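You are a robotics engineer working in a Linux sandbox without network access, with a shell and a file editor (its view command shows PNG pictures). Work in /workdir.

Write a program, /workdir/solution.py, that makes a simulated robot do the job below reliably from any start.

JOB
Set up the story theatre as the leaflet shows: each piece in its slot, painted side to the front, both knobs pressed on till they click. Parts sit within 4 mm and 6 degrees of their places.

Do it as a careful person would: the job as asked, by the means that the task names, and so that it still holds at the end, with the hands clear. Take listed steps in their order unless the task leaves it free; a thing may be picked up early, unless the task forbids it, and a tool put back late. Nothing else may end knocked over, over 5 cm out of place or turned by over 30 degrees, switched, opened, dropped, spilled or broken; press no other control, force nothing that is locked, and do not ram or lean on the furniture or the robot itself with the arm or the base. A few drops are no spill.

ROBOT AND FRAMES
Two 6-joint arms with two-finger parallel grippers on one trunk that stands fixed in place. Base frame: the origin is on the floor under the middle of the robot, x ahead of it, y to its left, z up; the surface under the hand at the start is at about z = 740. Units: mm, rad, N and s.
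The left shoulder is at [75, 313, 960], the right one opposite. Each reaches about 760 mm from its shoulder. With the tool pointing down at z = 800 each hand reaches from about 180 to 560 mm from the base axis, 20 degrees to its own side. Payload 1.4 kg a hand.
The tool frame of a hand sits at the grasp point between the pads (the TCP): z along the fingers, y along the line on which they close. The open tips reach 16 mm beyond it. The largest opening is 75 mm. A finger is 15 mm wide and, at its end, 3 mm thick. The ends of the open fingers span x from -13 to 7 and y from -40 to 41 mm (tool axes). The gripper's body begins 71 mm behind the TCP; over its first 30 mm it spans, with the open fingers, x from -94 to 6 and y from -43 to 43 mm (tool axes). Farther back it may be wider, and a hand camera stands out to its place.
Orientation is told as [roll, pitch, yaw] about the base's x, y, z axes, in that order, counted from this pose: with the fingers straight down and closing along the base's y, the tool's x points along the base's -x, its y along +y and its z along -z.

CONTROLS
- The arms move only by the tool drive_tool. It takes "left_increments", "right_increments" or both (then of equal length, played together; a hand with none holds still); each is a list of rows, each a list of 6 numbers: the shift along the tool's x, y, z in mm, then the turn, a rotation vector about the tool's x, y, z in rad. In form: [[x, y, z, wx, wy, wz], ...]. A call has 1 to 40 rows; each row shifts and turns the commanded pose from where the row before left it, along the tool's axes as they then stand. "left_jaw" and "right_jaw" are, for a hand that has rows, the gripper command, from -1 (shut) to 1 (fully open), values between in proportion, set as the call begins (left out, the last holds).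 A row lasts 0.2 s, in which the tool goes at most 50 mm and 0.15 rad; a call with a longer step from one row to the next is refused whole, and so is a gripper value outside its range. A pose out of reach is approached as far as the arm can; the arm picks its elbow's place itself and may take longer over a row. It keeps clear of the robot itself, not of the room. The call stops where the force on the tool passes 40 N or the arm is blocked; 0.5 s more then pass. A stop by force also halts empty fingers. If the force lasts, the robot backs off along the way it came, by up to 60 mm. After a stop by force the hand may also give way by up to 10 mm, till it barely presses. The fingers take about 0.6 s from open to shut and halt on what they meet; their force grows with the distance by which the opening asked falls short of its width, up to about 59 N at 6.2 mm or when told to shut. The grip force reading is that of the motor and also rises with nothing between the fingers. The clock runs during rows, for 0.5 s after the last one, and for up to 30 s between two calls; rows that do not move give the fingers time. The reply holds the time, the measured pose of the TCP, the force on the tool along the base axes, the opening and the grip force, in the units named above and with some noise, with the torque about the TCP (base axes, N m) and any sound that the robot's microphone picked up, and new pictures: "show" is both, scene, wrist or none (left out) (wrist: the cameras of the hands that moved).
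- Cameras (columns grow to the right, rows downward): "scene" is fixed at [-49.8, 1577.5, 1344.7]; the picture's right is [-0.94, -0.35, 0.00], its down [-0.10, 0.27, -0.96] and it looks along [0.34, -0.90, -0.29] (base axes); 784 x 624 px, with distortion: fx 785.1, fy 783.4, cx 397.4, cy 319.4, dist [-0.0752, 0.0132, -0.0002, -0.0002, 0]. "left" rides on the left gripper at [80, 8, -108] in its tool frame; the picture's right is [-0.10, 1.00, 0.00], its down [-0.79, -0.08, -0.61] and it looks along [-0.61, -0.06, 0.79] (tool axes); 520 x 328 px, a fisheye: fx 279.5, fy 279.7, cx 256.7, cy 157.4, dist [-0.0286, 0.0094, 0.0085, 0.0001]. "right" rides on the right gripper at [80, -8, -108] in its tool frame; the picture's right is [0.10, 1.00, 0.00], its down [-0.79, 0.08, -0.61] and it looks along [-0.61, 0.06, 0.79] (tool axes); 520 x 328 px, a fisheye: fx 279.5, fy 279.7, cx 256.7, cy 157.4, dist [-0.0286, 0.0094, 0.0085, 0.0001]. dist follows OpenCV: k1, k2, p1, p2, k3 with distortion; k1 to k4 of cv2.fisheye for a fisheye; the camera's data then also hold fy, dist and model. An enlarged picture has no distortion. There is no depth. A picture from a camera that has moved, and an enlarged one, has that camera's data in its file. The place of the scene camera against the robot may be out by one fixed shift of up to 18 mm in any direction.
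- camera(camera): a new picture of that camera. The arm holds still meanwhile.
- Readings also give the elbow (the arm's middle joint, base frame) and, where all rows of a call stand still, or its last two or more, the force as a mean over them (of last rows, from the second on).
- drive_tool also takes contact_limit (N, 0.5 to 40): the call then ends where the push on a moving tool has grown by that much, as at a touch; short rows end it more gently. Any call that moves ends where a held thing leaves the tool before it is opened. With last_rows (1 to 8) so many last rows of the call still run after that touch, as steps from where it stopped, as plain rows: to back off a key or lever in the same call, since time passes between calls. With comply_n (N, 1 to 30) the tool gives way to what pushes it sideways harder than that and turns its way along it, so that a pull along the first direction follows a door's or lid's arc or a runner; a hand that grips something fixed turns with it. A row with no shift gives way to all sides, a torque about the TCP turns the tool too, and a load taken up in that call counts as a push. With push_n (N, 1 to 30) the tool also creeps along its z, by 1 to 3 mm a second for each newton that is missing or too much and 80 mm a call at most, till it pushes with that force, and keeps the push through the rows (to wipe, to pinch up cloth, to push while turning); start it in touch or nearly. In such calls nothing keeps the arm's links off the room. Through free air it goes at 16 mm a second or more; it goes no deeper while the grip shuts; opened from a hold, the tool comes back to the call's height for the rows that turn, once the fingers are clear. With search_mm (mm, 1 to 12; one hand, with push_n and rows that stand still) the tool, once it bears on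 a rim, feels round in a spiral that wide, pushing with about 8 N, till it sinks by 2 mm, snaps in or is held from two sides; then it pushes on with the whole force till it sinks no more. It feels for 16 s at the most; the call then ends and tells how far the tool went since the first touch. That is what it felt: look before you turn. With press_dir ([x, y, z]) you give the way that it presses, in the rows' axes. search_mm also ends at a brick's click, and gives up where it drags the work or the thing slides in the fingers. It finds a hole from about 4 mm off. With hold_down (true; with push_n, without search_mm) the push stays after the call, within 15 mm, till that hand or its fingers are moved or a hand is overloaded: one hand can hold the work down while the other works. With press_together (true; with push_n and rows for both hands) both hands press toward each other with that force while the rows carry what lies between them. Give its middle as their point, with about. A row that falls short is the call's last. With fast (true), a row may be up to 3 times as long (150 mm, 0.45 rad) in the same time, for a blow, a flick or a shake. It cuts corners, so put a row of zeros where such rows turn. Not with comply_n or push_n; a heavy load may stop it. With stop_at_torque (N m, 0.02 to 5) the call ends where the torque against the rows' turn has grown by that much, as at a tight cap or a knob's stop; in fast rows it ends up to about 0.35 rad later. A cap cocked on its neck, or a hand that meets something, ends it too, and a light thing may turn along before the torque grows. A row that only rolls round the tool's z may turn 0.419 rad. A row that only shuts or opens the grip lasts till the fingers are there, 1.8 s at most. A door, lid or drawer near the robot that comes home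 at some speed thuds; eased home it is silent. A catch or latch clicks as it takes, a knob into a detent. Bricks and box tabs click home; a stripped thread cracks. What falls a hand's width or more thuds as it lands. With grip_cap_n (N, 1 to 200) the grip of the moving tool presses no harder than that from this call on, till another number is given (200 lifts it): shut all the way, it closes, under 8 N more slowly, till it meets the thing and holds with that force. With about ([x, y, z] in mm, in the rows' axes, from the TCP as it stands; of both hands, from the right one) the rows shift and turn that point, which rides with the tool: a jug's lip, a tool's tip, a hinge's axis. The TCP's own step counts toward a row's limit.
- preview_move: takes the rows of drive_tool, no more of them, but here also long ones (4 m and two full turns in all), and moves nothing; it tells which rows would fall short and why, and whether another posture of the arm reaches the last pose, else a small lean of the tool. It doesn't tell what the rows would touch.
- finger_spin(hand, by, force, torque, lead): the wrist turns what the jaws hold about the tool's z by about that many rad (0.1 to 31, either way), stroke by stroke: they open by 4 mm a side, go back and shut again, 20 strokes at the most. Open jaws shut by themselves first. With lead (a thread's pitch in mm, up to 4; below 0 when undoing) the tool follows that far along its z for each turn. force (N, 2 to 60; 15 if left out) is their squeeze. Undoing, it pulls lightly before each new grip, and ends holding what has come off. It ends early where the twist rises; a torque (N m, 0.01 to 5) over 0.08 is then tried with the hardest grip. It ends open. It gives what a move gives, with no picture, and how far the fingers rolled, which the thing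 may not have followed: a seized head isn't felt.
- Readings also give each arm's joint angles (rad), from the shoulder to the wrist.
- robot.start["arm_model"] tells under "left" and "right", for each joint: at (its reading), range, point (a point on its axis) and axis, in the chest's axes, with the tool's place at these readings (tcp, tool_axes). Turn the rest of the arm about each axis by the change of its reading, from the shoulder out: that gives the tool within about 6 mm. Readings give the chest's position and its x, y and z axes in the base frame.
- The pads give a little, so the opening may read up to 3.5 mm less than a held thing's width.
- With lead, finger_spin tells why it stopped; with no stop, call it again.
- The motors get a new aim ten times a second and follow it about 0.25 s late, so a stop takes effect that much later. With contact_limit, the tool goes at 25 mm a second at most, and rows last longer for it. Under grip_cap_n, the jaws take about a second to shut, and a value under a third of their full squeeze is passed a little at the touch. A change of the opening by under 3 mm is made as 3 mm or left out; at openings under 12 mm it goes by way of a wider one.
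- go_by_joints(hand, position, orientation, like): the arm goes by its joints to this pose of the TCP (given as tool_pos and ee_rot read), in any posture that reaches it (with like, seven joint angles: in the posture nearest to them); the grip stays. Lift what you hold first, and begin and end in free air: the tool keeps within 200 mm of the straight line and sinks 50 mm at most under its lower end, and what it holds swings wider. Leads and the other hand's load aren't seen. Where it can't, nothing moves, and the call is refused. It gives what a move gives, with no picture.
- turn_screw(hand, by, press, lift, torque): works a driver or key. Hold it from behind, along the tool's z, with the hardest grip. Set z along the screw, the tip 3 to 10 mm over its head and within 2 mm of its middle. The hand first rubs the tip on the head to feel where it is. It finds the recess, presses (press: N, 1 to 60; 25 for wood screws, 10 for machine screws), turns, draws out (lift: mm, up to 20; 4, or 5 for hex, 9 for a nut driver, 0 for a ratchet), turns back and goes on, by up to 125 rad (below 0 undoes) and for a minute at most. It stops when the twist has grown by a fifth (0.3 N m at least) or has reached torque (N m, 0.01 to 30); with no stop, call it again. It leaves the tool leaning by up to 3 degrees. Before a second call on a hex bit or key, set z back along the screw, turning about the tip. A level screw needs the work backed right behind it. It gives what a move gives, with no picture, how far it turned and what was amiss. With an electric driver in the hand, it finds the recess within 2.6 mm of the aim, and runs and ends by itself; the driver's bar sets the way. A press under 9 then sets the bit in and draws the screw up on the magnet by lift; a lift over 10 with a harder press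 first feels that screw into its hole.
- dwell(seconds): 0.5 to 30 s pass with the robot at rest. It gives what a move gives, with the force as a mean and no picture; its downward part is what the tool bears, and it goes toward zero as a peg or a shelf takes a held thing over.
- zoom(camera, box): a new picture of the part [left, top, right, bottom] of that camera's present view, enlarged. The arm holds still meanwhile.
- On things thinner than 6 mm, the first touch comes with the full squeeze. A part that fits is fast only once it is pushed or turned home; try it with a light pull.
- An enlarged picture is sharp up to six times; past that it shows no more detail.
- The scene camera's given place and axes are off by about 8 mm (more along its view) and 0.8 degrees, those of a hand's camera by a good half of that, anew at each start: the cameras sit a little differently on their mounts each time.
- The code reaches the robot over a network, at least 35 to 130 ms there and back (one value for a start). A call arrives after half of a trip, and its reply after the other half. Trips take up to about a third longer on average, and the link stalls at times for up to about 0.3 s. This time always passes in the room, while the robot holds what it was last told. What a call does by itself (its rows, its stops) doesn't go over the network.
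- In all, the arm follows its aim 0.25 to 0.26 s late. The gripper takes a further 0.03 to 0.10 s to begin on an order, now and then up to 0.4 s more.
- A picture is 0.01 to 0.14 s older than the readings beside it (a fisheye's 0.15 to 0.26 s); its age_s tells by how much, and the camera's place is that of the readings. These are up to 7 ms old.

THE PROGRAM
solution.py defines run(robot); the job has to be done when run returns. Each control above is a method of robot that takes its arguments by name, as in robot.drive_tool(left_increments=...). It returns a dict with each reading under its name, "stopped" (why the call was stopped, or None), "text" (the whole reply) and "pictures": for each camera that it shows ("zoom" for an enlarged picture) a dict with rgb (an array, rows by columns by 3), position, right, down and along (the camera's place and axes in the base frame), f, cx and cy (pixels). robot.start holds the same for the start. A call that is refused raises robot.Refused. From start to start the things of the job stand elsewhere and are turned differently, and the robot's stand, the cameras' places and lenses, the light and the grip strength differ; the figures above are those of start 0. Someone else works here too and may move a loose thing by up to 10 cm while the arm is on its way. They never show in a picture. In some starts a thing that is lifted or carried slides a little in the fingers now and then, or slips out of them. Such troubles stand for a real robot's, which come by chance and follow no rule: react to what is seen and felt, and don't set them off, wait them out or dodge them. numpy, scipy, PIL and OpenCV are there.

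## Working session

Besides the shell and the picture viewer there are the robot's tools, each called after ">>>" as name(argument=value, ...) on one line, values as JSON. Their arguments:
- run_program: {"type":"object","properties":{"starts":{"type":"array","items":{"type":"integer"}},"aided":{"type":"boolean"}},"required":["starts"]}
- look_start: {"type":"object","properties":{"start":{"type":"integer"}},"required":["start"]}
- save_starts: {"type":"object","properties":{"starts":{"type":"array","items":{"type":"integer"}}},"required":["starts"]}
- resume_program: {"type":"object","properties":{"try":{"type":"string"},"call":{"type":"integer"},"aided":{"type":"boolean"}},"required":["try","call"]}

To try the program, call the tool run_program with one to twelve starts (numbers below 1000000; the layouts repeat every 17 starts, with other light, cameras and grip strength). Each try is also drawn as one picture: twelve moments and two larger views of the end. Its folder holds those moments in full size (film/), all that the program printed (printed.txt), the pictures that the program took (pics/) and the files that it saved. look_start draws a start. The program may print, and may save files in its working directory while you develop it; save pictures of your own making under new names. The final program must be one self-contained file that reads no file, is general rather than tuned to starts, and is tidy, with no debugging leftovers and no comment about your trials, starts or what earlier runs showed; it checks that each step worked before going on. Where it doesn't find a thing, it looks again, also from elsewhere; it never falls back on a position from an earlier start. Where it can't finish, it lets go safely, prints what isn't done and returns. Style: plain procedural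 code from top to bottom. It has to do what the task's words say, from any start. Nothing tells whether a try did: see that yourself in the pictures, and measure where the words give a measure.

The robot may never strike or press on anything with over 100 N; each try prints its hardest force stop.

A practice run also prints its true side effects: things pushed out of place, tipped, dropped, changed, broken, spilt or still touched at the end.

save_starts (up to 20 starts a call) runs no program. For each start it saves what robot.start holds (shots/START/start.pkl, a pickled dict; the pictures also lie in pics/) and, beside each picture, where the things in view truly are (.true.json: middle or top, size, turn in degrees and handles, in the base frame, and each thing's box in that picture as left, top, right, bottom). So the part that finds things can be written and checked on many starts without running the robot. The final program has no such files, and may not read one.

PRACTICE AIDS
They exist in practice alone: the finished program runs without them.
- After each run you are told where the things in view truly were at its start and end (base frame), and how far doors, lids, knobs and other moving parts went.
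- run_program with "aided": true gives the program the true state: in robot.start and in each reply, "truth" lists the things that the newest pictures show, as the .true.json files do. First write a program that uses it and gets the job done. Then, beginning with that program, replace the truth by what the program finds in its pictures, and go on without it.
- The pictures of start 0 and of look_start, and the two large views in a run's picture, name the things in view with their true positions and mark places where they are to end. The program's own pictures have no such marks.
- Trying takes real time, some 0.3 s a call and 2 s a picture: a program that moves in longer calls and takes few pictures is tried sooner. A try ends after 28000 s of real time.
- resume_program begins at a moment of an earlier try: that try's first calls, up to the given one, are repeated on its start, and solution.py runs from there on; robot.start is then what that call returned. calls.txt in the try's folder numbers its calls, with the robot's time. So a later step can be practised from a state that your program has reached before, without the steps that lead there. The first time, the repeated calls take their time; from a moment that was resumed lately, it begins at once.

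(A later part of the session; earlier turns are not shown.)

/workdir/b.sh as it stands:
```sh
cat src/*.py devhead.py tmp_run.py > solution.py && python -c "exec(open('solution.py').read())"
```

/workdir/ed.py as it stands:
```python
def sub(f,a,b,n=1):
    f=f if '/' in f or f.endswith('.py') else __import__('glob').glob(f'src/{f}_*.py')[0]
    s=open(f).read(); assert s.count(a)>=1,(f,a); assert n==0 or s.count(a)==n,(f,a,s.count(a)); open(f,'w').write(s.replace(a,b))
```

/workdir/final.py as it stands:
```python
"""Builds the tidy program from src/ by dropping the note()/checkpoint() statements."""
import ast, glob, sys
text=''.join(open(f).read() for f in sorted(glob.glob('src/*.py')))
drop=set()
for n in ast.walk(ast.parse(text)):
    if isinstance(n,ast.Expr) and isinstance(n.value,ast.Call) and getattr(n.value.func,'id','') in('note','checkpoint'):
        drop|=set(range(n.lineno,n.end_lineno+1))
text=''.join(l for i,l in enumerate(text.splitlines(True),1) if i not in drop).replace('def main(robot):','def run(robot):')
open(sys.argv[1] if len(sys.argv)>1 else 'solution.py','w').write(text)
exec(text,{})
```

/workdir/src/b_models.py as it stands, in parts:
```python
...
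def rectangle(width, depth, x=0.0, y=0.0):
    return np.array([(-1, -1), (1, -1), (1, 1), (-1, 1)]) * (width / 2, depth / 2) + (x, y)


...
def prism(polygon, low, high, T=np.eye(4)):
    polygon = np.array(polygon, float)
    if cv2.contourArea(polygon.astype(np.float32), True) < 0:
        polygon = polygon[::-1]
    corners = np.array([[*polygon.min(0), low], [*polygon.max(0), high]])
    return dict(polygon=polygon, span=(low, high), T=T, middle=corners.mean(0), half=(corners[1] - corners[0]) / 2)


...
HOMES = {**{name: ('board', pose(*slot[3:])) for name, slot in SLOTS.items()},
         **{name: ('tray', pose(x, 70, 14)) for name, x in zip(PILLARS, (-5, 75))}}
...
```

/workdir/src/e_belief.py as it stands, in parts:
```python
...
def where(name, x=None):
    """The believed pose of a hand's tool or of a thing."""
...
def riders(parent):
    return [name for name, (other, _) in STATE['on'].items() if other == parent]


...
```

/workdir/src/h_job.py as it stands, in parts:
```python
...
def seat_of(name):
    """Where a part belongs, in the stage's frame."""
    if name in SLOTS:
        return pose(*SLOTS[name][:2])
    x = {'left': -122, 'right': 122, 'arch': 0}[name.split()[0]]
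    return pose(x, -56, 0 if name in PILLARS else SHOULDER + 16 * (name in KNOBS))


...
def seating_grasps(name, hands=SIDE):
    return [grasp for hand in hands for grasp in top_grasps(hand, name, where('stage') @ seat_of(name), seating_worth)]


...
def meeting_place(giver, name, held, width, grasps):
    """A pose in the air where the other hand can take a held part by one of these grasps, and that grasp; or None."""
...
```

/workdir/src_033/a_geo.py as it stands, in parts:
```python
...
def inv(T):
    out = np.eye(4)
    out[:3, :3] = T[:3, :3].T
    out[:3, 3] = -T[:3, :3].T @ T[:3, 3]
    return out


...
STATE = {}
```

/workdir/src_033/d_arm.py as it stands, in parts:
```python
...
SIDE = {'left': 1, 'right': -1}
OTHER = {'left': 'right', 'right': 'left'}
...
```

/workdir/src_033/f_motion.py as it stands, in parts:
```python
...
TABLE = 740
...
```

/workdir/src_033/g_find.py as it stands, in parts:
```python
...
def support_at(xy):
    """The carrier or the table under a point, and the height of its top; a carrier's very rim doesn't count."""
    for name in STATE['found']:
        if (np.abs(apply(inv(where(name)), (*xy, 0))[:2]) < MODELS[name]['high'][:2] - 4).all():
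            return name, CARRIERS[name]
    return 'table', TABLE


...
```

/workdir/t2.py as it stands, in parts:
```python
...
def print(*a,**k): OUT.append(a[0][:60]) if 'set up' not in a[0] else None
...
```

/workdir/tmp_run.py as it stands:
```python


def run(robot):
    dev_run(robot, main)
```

```bash
cd /workdir && sed -n 1,275p src/g_find.py; cat t2.py; nproc
```

```text
# ---------------------------------------------------------------- finding things

COLOURS = {'table': (0.05, 0.14), 'wall': (-0.03, -0.02), 'green': (-0.22, -0.52), 'wood': (0.22, -0.42),
           'cream': (0.06, -0.18), 'blue': (-0.55, 0.55), 'yellow': (0.22, -1.5), 'red': (1.3, -0.3),
           'leaf': (-0.5, -1.2), 'sky': (-0.22, 0.1)}  # log(red / green), log(blue / green)
# how far a fallen part may be tipped about its x axis, in degrees
TUMBLES = {**dict.fromkeys(SLOTS, (0, 25, 50, 70, 90, 105, -25, -50, -70, -90, -105)), 'arch': (0, 90),
           **dict.fromkeys(PILLARS, (0, 40, 60, 77, 90, 103)), **dict.fromkeys(KNOBS, (0, 90))}
CELL, CORNER = 4, np.array([100, -760])  # the plan of the table: mm a cell, and its first cell


def colour_classes(view):
    """Each pixel's nearest colour, as its place in COLOURS; -1 where it is too dark to tell."""
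    if 'classes' not in view:
        rgb = cv2.GaussianBlur(view['rgb'].astype(np.float32), (0, 0), 0.8) + 8
        chroma = np.log(rgb[..., ::2] / rgb[..., 1:2])
        classes = norm(chroma[:, :, None] - np.float32(list(COLOURS.values()))).argmin(2)
        view['classes'] = np.where((rgb.max(2) < 85) & (norm(chroma) < 0.45), -1, classes)
    return view['classes']


def plan_of(view, height):
    """The colours that the view shows on a level plane, as a mask for each."""
    cells = CORNER + CELL * np.stack(np.meshgrid(np.arange(180), np.arange(380)), 2)
    uv = pixels(view, np.dstack([cells, np.full(cells.shape[:2], height)]))
    seen = in_picture(view, uv)
    u, v = np.int32(uv * seen[..., None] + 0.5).transpose(2, 0, 1)
    classes = np.where(seen, colour_classes(view)[v, u], -1)
    return {colour: np.float32(classes == i) for i, colour in enumerate(COLOURS)}


def likely_places(view, colour, height, size, count=2):
    """Poses where a rectangle of this colour, with another colour round it, fits the view best."""
    plan = plan_of(view, height)
    evidence = 2 * plan[colour] - sum(plan.values())
    reach = int(norm(size) / 2 / CELL) + 6
    offsets = CELL * np.stack(np.meshgrid(*[np.arange(-reach, reach + 1)] * 2), 2)
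    turns, scores = np.arange(0, np.pi, 5 * DEG), []
    for turn in turns:
        beyond = (np.abs(offsets @ pose(rz=turn)[:2, :2]) - np.array(size) / 2).max(2)
        body, ring = np.float32(beyond < 0), np.float32((beyond > 4) & (beyond < 20))
        scores.append(cv2.filter2D(0.6 * evidence + 0.4 * plan[colour], -1, body / body.sum(), borderType=0) +
                      cv2.filter2D(0.5 * plan['table'] - plan[colour], -1, ring / ring.sum(), borderType=0))
    scores, places = np.array(scores), []
    for _ in range(count):
        k, row, column = np.unravel_index(scores.argmax(), scores.shape)
        if scores[k, row, column] > 0.35:
            places.append(pose(*(CORNER + CELL * np.array([column, row])), height, rz=turns[k]))
        scores[:, max(row - 10, 0):row + 11, max(column - 10, 0):column + 11] = -1
    return places


def find_carrier(view, name):
    """Seek the stage, the board or the tray anywhere in this view."""
    model, at, trials = MODELS[name], AT[name], []
    colour = {'stage': 'green', 'board': 'wood', 'tray': 'cream'}[name]
    for T in likely_places(view, colour, CARRIERS[name], (model['high'] - model['low'])[:2], 1):
        for turn in np.arange(0, 2 * np.pi, np.pi if name == 'stage' else np.pi / 2):
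            x, P = STATE['x'].copy(), STATE['P'].copy()
            x[at] = *T[:2, 3], yaw_of(T) + turn
            P[at], P[:, at] = 0, 0
            P[at, at] = np.diag([500, 500, 2.0]) ** 2
            trials.append(trial_fit(view, name, group(name), [], x, P, slack(8, 8, 8, 2.5, 2.5, 3)))
    share, x, P = max(trials, key=lambda trial: trial[0], default=(0, None, None))
    note('find', view, name, [round(t[0], 2) for t in trials])
    if share > 0.55:
        STATE.update(x=x, P=P)
        STATE['found'].add(name)
    refresh(view)
    return share > 0.55


def visible(view, points, scene):
    """Which points the view's camera has in sight."""
    eye = view['T'][:3, 3]
    nearer = points + 2 * (eye - points) / norm(eye - points)[:, None]
    return in_picture(view, pixels(view, points), 8) & ~hidden(eye, nearer, scene)


def viewpoint(hand, points, distance, toward=(0, 0, 1), keep_off=(), seed=0):
    """A tool pose from which this hand's camera sees the points, if it can be from that side and distance; or None."""
    random, middle, now = np.random.default_rng(seed + 4 * STATE['troubles']), points.mean(0), true_joints(hand)
    lens, toward, poses, options = STATE['lens'][hand], np.array(toward) / norm(toward), [where(hand)], []
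    for way in toward + random.normal(0, 0.6, (2500, 3)):
        sight_line = pose(rx=random.uniform(-0.25, 0.25), ry=-random.uniform(0.17, 0.42))
        T = pose(ry=math.atan2(norm(way[:2]), way[2]), rz=math.atan2(way[1], way[0])) @ \
            pose(z=distance * random.uniform(0.95, 1.5) ** 2, rz=random.uniform(-np.pi, np.pi)) @ DOWN @ sight_line.T
        poses.append(shifted(T @ pose(*-lens['seat'][:3, 3]), middle))
    for T in poses:
        q, margin = posture(hand, T)
        way = apply(T, lens['seat'][:3, 3]) - middle
        aside = 1 - (T[:3, :3] @ lens['seat'][:3, 2]) @ -way / norm(way)
        if margin > 0.1 and way[2] > 0.25 * norm(way) and abs(T[1, 3]) < 600:
            options.append((way @ toward / norm(way) - 0.7 * abs(math.log(norm(way) / distance)) - aside -
                            0.06 * norm(q - now) + 0.08 * (T is poses[0]), q, T))
    boxes = boxes_of(things(riders(hand)) + robot_parts(OTHER[hand]) + list(keep_off) + [(ROOM, np.eye(4))])
    scene, best = things() + robot_parts(OTHER[hand]), []
    for score, q, T in sorted(options, key=lambda option: -option[0]):
        if len(best) < 25 and clearance(arm_points(hand, q, load=group(hand)), boxes) > 35:
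            seen = visible(dict(lens, T=T @ lens['seat']), points, scene + arm_parts(hand, q, read_gap(hand))[1:4])
            best.append((score + 1.5 * seen.mean(), T))
    return max(best, key=lambda option: option[0], default=(0, None))[1]


def lookouts(hand):
    """Tool poses high over the table that differ in every joint."""
    s = SIDE[hand]
    return [pose(x, s * y, 1010, s * roll * DEG, -tilt * DEG, s * yaw * DEG) @ DOWN for x, y, roll, tilt, yaw in (
        (300, 330, 0, 15, 0), (330, 170, 0, 10, -50), (340, 260, -15, 0, 55), (290, 400, 0, 3, -10),
        (380, 120, -10, 20, -20), (390, 420, 0, 20, 10))]


def find_table_edge(view):
    """The line x = a + b y along the table's near edge, if this view shows enough of it."""
    plan = plan_of(view, TABLE)
    table = cv2.erode(plan['table'], np.ones((3, 3), np.uint8))
    rows = np.flatnonzero(table.any(1))
    first = table[rows].argmax(1)
    y, x = CORNER[1] + CELL * rows, CORNER[0] + CELL * (first - 2)
    keep = (np.abs(y) < 400) & (x < 420) & (plan['wood'][rows, np.maximum(first - 5, 0)] > 0)
    if keep.sum() > 40:
        slope, offset = theilslopes(x[keep], y[keep], method='joint')[:2]
        STATE['edge'] = offset, slope


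def inside_table(points):
    """How far the points lie behind the table's near edge."""
    return points[..., 0] - STATE['edge'][0] - STATE['edge'][1] * points[..., 1]


def support_at(xy):
    """The carrier or the table under a point, and the height of its top; a carrier's very rim doesn't count."""
    for name in STATE['found']:
        if (np.abs(apply(inv(where(name)), (*xy, 0))[:2]) < MODELS[name]['high'][:2] - 4).all():
            return name, CARRIERS[name]
    return 'table', TABLE


def loose_fit(view, name, guess, spread):
    """Fit the arch or a knob, standing near a guess; gives how well its edges and its colour are met, and the pose."""
    guess = pose(*guess[:2, 3], support_at(guess[:2, 3])[1], rz=yaw_of(guess))
    T, share, _ = fit([view], group(name), guess, slack(*spread, 0.7, 0.3, 0.3, 3), things([name]))
    model = MODELS[name]
    body = apply(T, 0.85 * model['points'] + 0.15 * (model['low'] + model['high']) / 2)
    seen = visible(view, body, things([name]) + placed(view['robot'], view['T']))
    u, v = np.int32(pixels(view, body[seen]) + 0.5).T
    coloured = np.sum(colour_classes(view)[v, u] == list(COLOURS).index(LOOSE[name])) / max(seen.sum(), 0.6 * len(body))
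    note('loose', view, name, share, coloured, seen.mean(), T[:3, 3])
    return share * min(coloured / 0.4, 1), T


def find_loose(view, name, least=0.6):
    """Seek the arch or a knob, standing upright, where it was and then anywhere in this view."""
    refresh(view)
    found = [loose_fit(view, name, where(name), (3, 3))] if name in STATE['on'] else []
    if not found or found[0][0] < 0.8:
        mask = cv2.morphologyEx(np.uint8(plan_of(view, 760)[LOOSE[name]]), cv2.MORPH_CLOSE, np.ones((3, 3), np.uint8))
        count, labels = cv2.connectedComponents(mask)
        for label in range(1, count):
            cells = np.float32(CORNER + CELL * np.argwhere(labels == label)[:, ::-1])
            middle, size, turn = cv2.minAreaRect(cells)
            if (150 < max(size) < 330 and min(size) < 90) if name == 'arch' else (8 < min(size) and max(size) < 50):
                guess = pose(*middle, rz=(turn + 90 * (size[1] > size[0])) * DEG)
                found.append(loose_fit(view, name, guess, (8 + max(270 - max(size), 0) / 2 * (name == 'arch'), 8)))
    others = [where(other) for other in KNOBS if other != name and other in STATE['on']]
    found = [(share, T) for share, T in found if share > least and all(gap_between(T, other)[0] > 15 for other in others)]
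    if found:
        T = max(found, key=lambda option: option[0])[1]
        put(name, support_at(T[:2, 3])[0], T)
    return bool(found)


def sight_carriers(view):
    return [name for name in sorted(STATE['found']) if sight(view, name)]


def new_edges(view):
    """For each of eight directions, how near each pixel is to an edge that no known thing accounts for."""
    eye, size = view['T'][:3, 3], view['f'] / 300
    covered, known = np.zeros((2, *view['rgb'].shape[:2]), np.uint8)
    for model, T in things(CARRIERS) + placed(view['robot'], view['T']):
        for solid in model['solids']:
            corners = apply(T @ solid['T'], [(*xy, z) for xy in solid['polygon'] for z in solid['span']])
            if ((corners - eye) @ view['T'][:3, 2]).min() > 20:
                cv2.fillConvexPoly(covered, cv2.convexHull(np.int32(pixels(view, corners))), 1)
    for name in STATE['found']:
        for u, v in np.int32(pixels(view, apply(where(name), MODELS[name]['edges'][:, :3]))):
            cv2.circle(known, (u, v), round(2.3 * size), 1, -1)
    covered = cv2.dilate(covered, np.ones((int(3 * size), int(3 * size)), np.uint8))
    nearness = 1 / (1 + (distances_from_edges(view['rgb'], (covered | known) == 0) / (2.5 * size)) ** 2)
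    return np.where(covered > 0, np.float32(0.3), nearness)


def edge_evidence(views, name, T, shifts):
    """How well a part at T, moved by each of the shifts, lies on new edges."""
    total = np.zeros(len(shifts))
    for view in views:
        rows = seen_edges(view, group(name), T, [], 60)
        if len(rows):
            uv = pixels(view, np.float32(apply(T, rows[:, :3]) + shifts[:, None]))
            inner = in_picture(view, uv)
            u, v = np.int32(uv * inner[..., None] + 0.5).transpose(2, 0, 1)
            total += np.where(inner, view['new'][direction_of(edge_motion(view, T, rows)[1]), v, u], 0.2).mean(1)
    return total / len(views)


def at_rest(name, T):
    """A seen pose made to lie level and on what is under it, if it nearly does."""
    model, up = MODELS[name], T[2, :3]
    middle = pose(*(model['low'] + model['high']) / 2)
    if np.abs(up).max() > math.cos(5 * DEG):
        T = T @ middle @ twist(np.r_[0, 0, 0, np.cross(np.round(up), up)]) @ inv(middle)
    above = min(point[2] - support_at(point[:2])[1] for point in apply(T, model['points']))
    return shifted(T, (0, 0, -above * (abs(above) < 5)))


def find_fallen(views, name, near, reach):
    """Seek a part that may lie or lean in any way round a point."""
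    model, guesses, found = MODELS[name], [], []
    for view in views:
        view['new'] = new_edges(refresh(view))
    middle, steps = (model['low'] + model['high']) / 2, np.arange(-reach, reach, 4)
    spots = np.array([(x, y, support_at(near + (x, y))[1] - TABLE) for x in steps for y in steps if math.hypot(x, y) < reach])
    for tilt in TUMBLES[name]:
        for yaw in np.linspace(0, 2 * np.pi, int(norm(model['high'] - middle) * 0.7) + 12, endpoint=False):
            T = pose(*near, rx=tilt * DEG, rz=yaw) @ pose(*-middle)
            T[2, 3] += TABLE - apply(T, model['points'])[:, 2].min()
            scores = edge_evidence(views, name, T, spots)
            guesses.append((scores.max(), shifted(T, spots[scores.argmax()])))
    guesses += [(1, where(carrier) @ local) for carrier, local in [('stage', seat_of(name)), *[HOMES.get(name)] * (name in HOMES)]]
    tried = []
    for _, guess in sorted(guesses, key=lambda guess: -guess[0]):
        if len(tried) < 12 and all(gap_between(guess, T)[0] > 12 or gap_between(guess, T)[1] > 0.3 for T in tried):
            tried.append(guess)
            T = guess
            for size in (1, 0.4):
                T, share, _ = fit(views, group(name), T, spread_about_middle(name, 3, 3, 3, 9, 9, 9) * size**2, things())
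            found.append((share * edge_evidence(views, name, T, np.zeros((1, 3)))[0], T))
            note('  guess', round(share, 2), round(found[-1][0], 2), dg(untwist(T)))
    score, T = max(found, key=lambda option: option[0])
    note('fallen', name, score, T[:3, 3], T[2, :3])
    if score > 0.35:
        put(name, support_at(apply(T, middle)[:2])[0], at_rest(name, T))
        STATE['fallen'].add(name)
    return score > 0.35


def ring_round(point, radius):
    return np.c_[oval(*point, radius, sides=12), np.full(12, TABLE + 25)]


def search_views(near):
    """Pictures of the table round a point, if one is given, and then of all of it, from the empty hands."""
    hands = sorted((hand for hand in SIDE if not riders(hand)), key=lambda hand: near is not None and near[1] * SIDE[hand] < 0)
    places = [] if near is None else [(hands[0], 0), (hands[0], 1), (hands[-1], 2)]
    for hand, index in places + [(hand, index) for index in (3, 7, 6, 8, 4, 5) for hand in hands]:
        if index < 3:
            toward = ((-0.1, 0.3, 1), (-0.2, -0.4, 1), (-0.6, 0, 1))[index]
            T = viewpoint(hand, ring_round(near, 90), 310, toward, seed=index)
        else:
            T = lookouts(hand)[index - 3]
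        if T is None:
            continue
        try:
            make_room(hand, [T])
            travel(hand, T, 30)
        except Trouble:
            continue
        yield look(hand)


def seek_carrier(name):
    """Look from one place after another till a carrier is found."""
exec(open('fake.py').read())
OUT=[]
def note(*a):
    if a[0]=='way' and a[3]<10: OUT.append(f'{a[1]}{a[3]:.0f}')
    if a[0]=='grasp':
        s=np.degrees(np.arccos(twist(np.r_[0,0,0,np.radians(a[3][3:])])[2,2]))
        if a[4][2]<.25 or a[4][1]<.2 or s>38: OUT.append(f'{"".join(x[:3] for x in a[2].split())}:{a[1][0]}{s:.0f}/{a[4][1]*100:.0f}/{a[4][2]*100:.0f}')
    if a[0]=='meeting': OUT.append('MEET')
    if a[0]=='TROUBLE':
        m='XXX['+[f.name for f in traceback.extract_stack()][-3]+':'+getattr(sys._getframe(1).f_locals['step'],'__name__')+str(sys._getframe(1).f_locals['arguments'])+'] '+a[1]
        OUT.append('X' if m in OUT else m)
    if a[0]=='SHORT': OUT.append('SHORT'+str((round(a[2],2),a[4])))
_print=print
def print(*a,**k): OUT.append(a[0][:60]) if 'set up' not in a[0] else None
for i in eval(sys.argv[1]):
    rb=synth(i) if i>16 else setup(i)
    if i<17: STATE['edge']=pickle.load(open('edges.pkl','rb'))[i]
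    t=time.time();OUT.clear();lay0=[round(STATE['edge'][0]),round(STATE['x'][AT['stage']][1])]
    _sb=start_belief;start_belief=lambda r:None
    try: main(rb)
    except Exception: OUT.append(traceback.format_exc()[-400:])
    start_belief=_sb
    d=STATE['x'][AT['board']]-STATE.get('board was',0)
    _print(i,lay0,' '.join(OUT).replace('X X','XX'),'| board off',round(norm(d[:2])),round(wrap(d[2])/DEG),'|',rb.calls,round(time.time()-t),flush=True)
2
```

```bash
cd /workdir && python - <<'EOF'
from ed import sub
sub('a','import itertools\n','''"""Sets up the story theatre with two arms.

The hand cameras find the kit by fitting models of its parts to the pictures' edges, and every such fit also corrects
what is known of the arms' errors. The stage is slid to face the robot. Then, in the leaflet's order, one hand takes a
part and works it into its place while the other hand's camera watches. Each step is checked, and tried again if need be.
"""
import itertools
''')
sub('b','''    walls = [prism(rectangle(*size), 0, 6) for side in (-1, 1) for size in ((5, 310, 132.5 * side), (270, 5, 0, 152.5 * side))]
''','''    walls = [prism(rectangle(*size), 0, 6) for side in (-1, 1)
             for size in ((5, 310, 132.5 * side), (270, 5, 0, 152.5 * side))]
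''')
sub('g','''    spots = np.array([(x, y, support_at(near + (x, y))[1] - TABLE) for x in steps for y in steps if math.hypot(x, y) < reach])
''','''    spots = np.array([(x, y, support_at(near + (x, y))[1] - TABLE)
                      for x in steps for y in steps if math.hypot(x, y) < reach])
''')
sub('g','''    guesses += [(1, where(carrier) @ local) for carrier, local in [('stage', seat_of(name)), *[HOMES.get(name)] * (name in HOMES)]]
''','''    places = [('stage', seat_of(name))] + ([HOMES[name]] if name in HOMES else [])
    guesses += [(1, where(carrier) @ local) for carrier, local in places]
''')
sub('g','''    hands = sorted((hand for hand in SIDE if not riders(hand)), key=lambda hand: near is not None and near[1] * SIDE[hand] < 0)
''','''    hands = [hand for hand in SIDE if not riders(hand)]
    hands.sort(key=lambda hand: near is not None and near[1] * SIDE[hand] < 0)
''')
sub('h','''    meeting = meeting_place(giver, name, inv(STATE['on'][name][1]), STATE['width'][giver], seating_grasps(name, [OTHER[giver]]))
''','''    grasps = seating_grasps(name, [OTHER[giver]])
    meeting = meeting_place(giver, name, inv(STATE['on'][name][1]), STATE['width'][giver], grasps)
''')
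EOF
sh b.sh; export OMP_NUM_THREADS=1 OPENBLAS_NUM_THREADS=1; (python t2.py "list(range(17))+list(range(100,106))" > v/o1.txt 2>&1 &) ; python t2.py "list(range(106,128))" > v/o2.txt 2>&1; cat v/o1.txt v/o2.txt
```

```text
Still running in the background as job /tmp/bash_jobs.1000/56616b281f18 (pid 7637).
```

```bash
cd /workdir && cat v/o1.txt v/o2.txt
```

```text
0 [290, 11] bac:l24/25/14 | board off 0 0 | 312 66
1 [153, -138] bac:l42/45/44 | board off 0 0 | 288 60
2 [245, 52]  | board off 0 0 | 312 66
3 [163, 9]  | board off 0 0 | 324 65
4 [300, -43] bac:l24/23/12 | board off 0 0 | 314 59
5 [240, 6]  | board off 0 0 | 301 57
6 [180, -52]  | board off 0 0 | 299 54
7 [184, 51]  | board off 0 0 | 304 56
8 [288, -38] bac:l24/25/15 board4 | board off 13 -2 | 325 63
9 [232, 152]  | board off 0 0 | 316 49
10 [184, 89] lefpil:r42/45/39 | board off 0 0 | 321 64
11 [304, 81] bac:l12/28/11 board3 lefpil:r60/0/0 MEET lefpil:l18/0/39 | board off 36 -15 | 338 63
12 [296, -55] bac:l30/22/17 | board off 0 0 | 302 51
13 [210, -110]  | board off 0 0 | 306 53
14 [236, -5]  | board off 0 0 | 301 49
15 [296, 50] bac:l24/25/12 | board off 0 0 | 300 60
16 [232, 142]  | board off 0 0 | 314 59
100 [284, 82] bac:l24/34/22 | board off 0 0 | 313 67
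101 [301, -40] bac:l30/22/23 | board off 0 0 | 313 55
102 [176, 54]  | board off 0 0 | 304 57
106 [307, -91] bar:r42/44/44 bac:l15/0/0 MEET bac:r42/0/30 board3 | board off 19 -5 | 318 63
107 [254, -23]  | board off 0 0 | 298 54
108 [287, 46] bac:l24/31/23 | board off 0 0 | 307 64
109 [237, 144] lefpil:r42/45/41 lefkno:l12/19/39 | board off 0 0 | 326 73
110 [299, 16]  | board off 0 0 | 322 77
111 [175, -89] stage8 | board off 1 0 | 329 54
112 [169, 51] lefkno:r24/10/24 | board off 0 0 | 316 72
113 [161, -77] she:r48/45/44 | board off 40 0 | 301 56
114 [266, -113] bac:l30/22/22 | board off 0 0 | 302 56
115 [262, 1]  | board off 0 0 | 298 56
116 [178, 86]  | board off 0 0 | 325 59
117 [290, -98] bac:l30/22/18 rigpil:r42/43/39 | board off 0 0 | 300 45
118 [299, 135] bac:l18/29/16 lefpil:r48/45/39 lefkno:r42/39/39 | board off 0 0 | 324 46
119 [303, 95] bac:l24/22/11 | board off 0 0 | 318 55
120 [287, -147] bac:l15/0/0 MEET bac:r36/0/26 | board off 0 0 | 333 63
121 [251, -13] board5 board10 | board off 3 -1 | 311 61
122 [282, -113] bar:r48/45/44 bac:l30/22/17 | board off 0 0 | 303 60
123 [259, -100] bac:l30/22/15 | board off 0 0 | 303 57
124 [276, 65]  | board off 0 0 | 321 62
```

```bash
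cd /workdir && sleep 200; tail -3 v/o1.txt v/o2.txt 2>/dev/null || (tail -n 3 v/o1.txt; tail -n 3 v/o2.txt); cp -r src src_035; python final.py && wc -l solution.py && grep -n "note(\|checkpoint\|pickle\|open(\|dg(\|de(\|forces(" solution.py | grep -v "slide(\|inside(" ; python - <<'EOF'
import ast,builtins,symtable
src=open('solution.py').read()
g={};exec(src,g)
top=symtable.symtable(src,'s','exec')
used=set()
def walk(t,path):
    for s in t.get_symbols():
        if s.is_referenced() and (s.is_global() or t is top):
            used.add(s.get_name())
            if s.get_name() not in g and not hasattr(builtins,s.get_name()) and t is not top: print('undefined',path,s.get_name())
    for c in t.get_children(): walk(c,path+[c.get_name()])
walk(top,[])
print('unused globals',[k for k in g if k not in used and not k.startswith('__')])
for f in ast.walk(ast.parse(src)):
    if isinstance(f,ast.FunctionDef):
        st={n.id for n in ast.walk(f) if isinstance(n,ast.Name) and isinstance(n.ctx,ast.Store)}|{a.arg for a in f.args.args}
        ld={n.id for n in ast.walk(f) if isinstance(n,ast.Name) and isinstance(n.ctx,ast.Load)}
        if st-ld-{'_'}: print('unused',f.name,st-ld)
        if st&set(g): print('shadow',f.name,st&set(g))
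EOF
grep -n "#" solution.py | grep -v "# ---"
```

```text
103 [200, -61]  | board off 0 0 | 292 53
104 [284, 15] bac:l24/34/22 | board off 0 0 | 302 60
105 [252, 138] lefpil:r48/45/41 | board off 0 0 | 317 67
125 [286, 26] bac:l24/25/16 | board off 0 0 | 303 73
126 [151, 148] stage-1 lefpil:r48/45/41 | board off 0 0 | 345 88
127 [160, -21]  | board off 0 0 | 302 55
2248 solution.py
1100:    table = cv2.erode(plan['table'], np.ones((3, 3), np.uint8))
unused globals ['finger_model', 'run']
95:UPRIGHT = pose(rx=90 * DEG)  # a prism whose outline is drawn in x and z
285:# x and y on the stage, tab's length, x and y on the scenery board; in the leaflet's order
308:LOOSE = {'arch': 'blue', **dict.fromkeys(KNOBS, 'yellow')}  # parts that may stand anywhere, and their colours
520:DOWN = pose(ry=np.pi)  # fingers straight down, closing along y
522:# joints: azimuth, shoulder, elbow, wrist pitch, wrist swing, roll
611:CARRIERS = {'stage': 762, 'board': 756, 'tray': 746}  # the heights of their frames
612:PLAY = 0.25 * DEG  # the part of a joint's error that changes with the posture
812:LEVERS = np.array([500, 450, 350, 280, 220, 130])  # about how far the hand sweeps for a rad of each joint
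990:           'leaf': (-0.5, -1.2), 'sky': (-0.22, 0.1)}  # log(red / green), log(blue / green)
991:# how far a fallen part may be tipped about its x axis, in degrees
994:CELL, CORNER = 4, np.array([100, -760])  # the plan of the table: mm a cell, and its first cell
1315:# where the pads go (x, z), the thickness there, and in how many turns about z the part looks the same
1322:PADS = pose(2, 0, -10)  # the tool, seen from the middle of its pads
1323:SPARE = 16  # how much wider than a part the fingers open
1889:# wood that can be pinched between a slot and another slot or the rim: x, y of its middle, its width, the slot's length
1894:SWEEP = np.array([1, 1, 160])  # mm for x, y and yaw
2086:LEAFLET = (tuple(SLOTS), PILLARS, ('arch',), KNOBS)  # each group needs those before it to be in place
```

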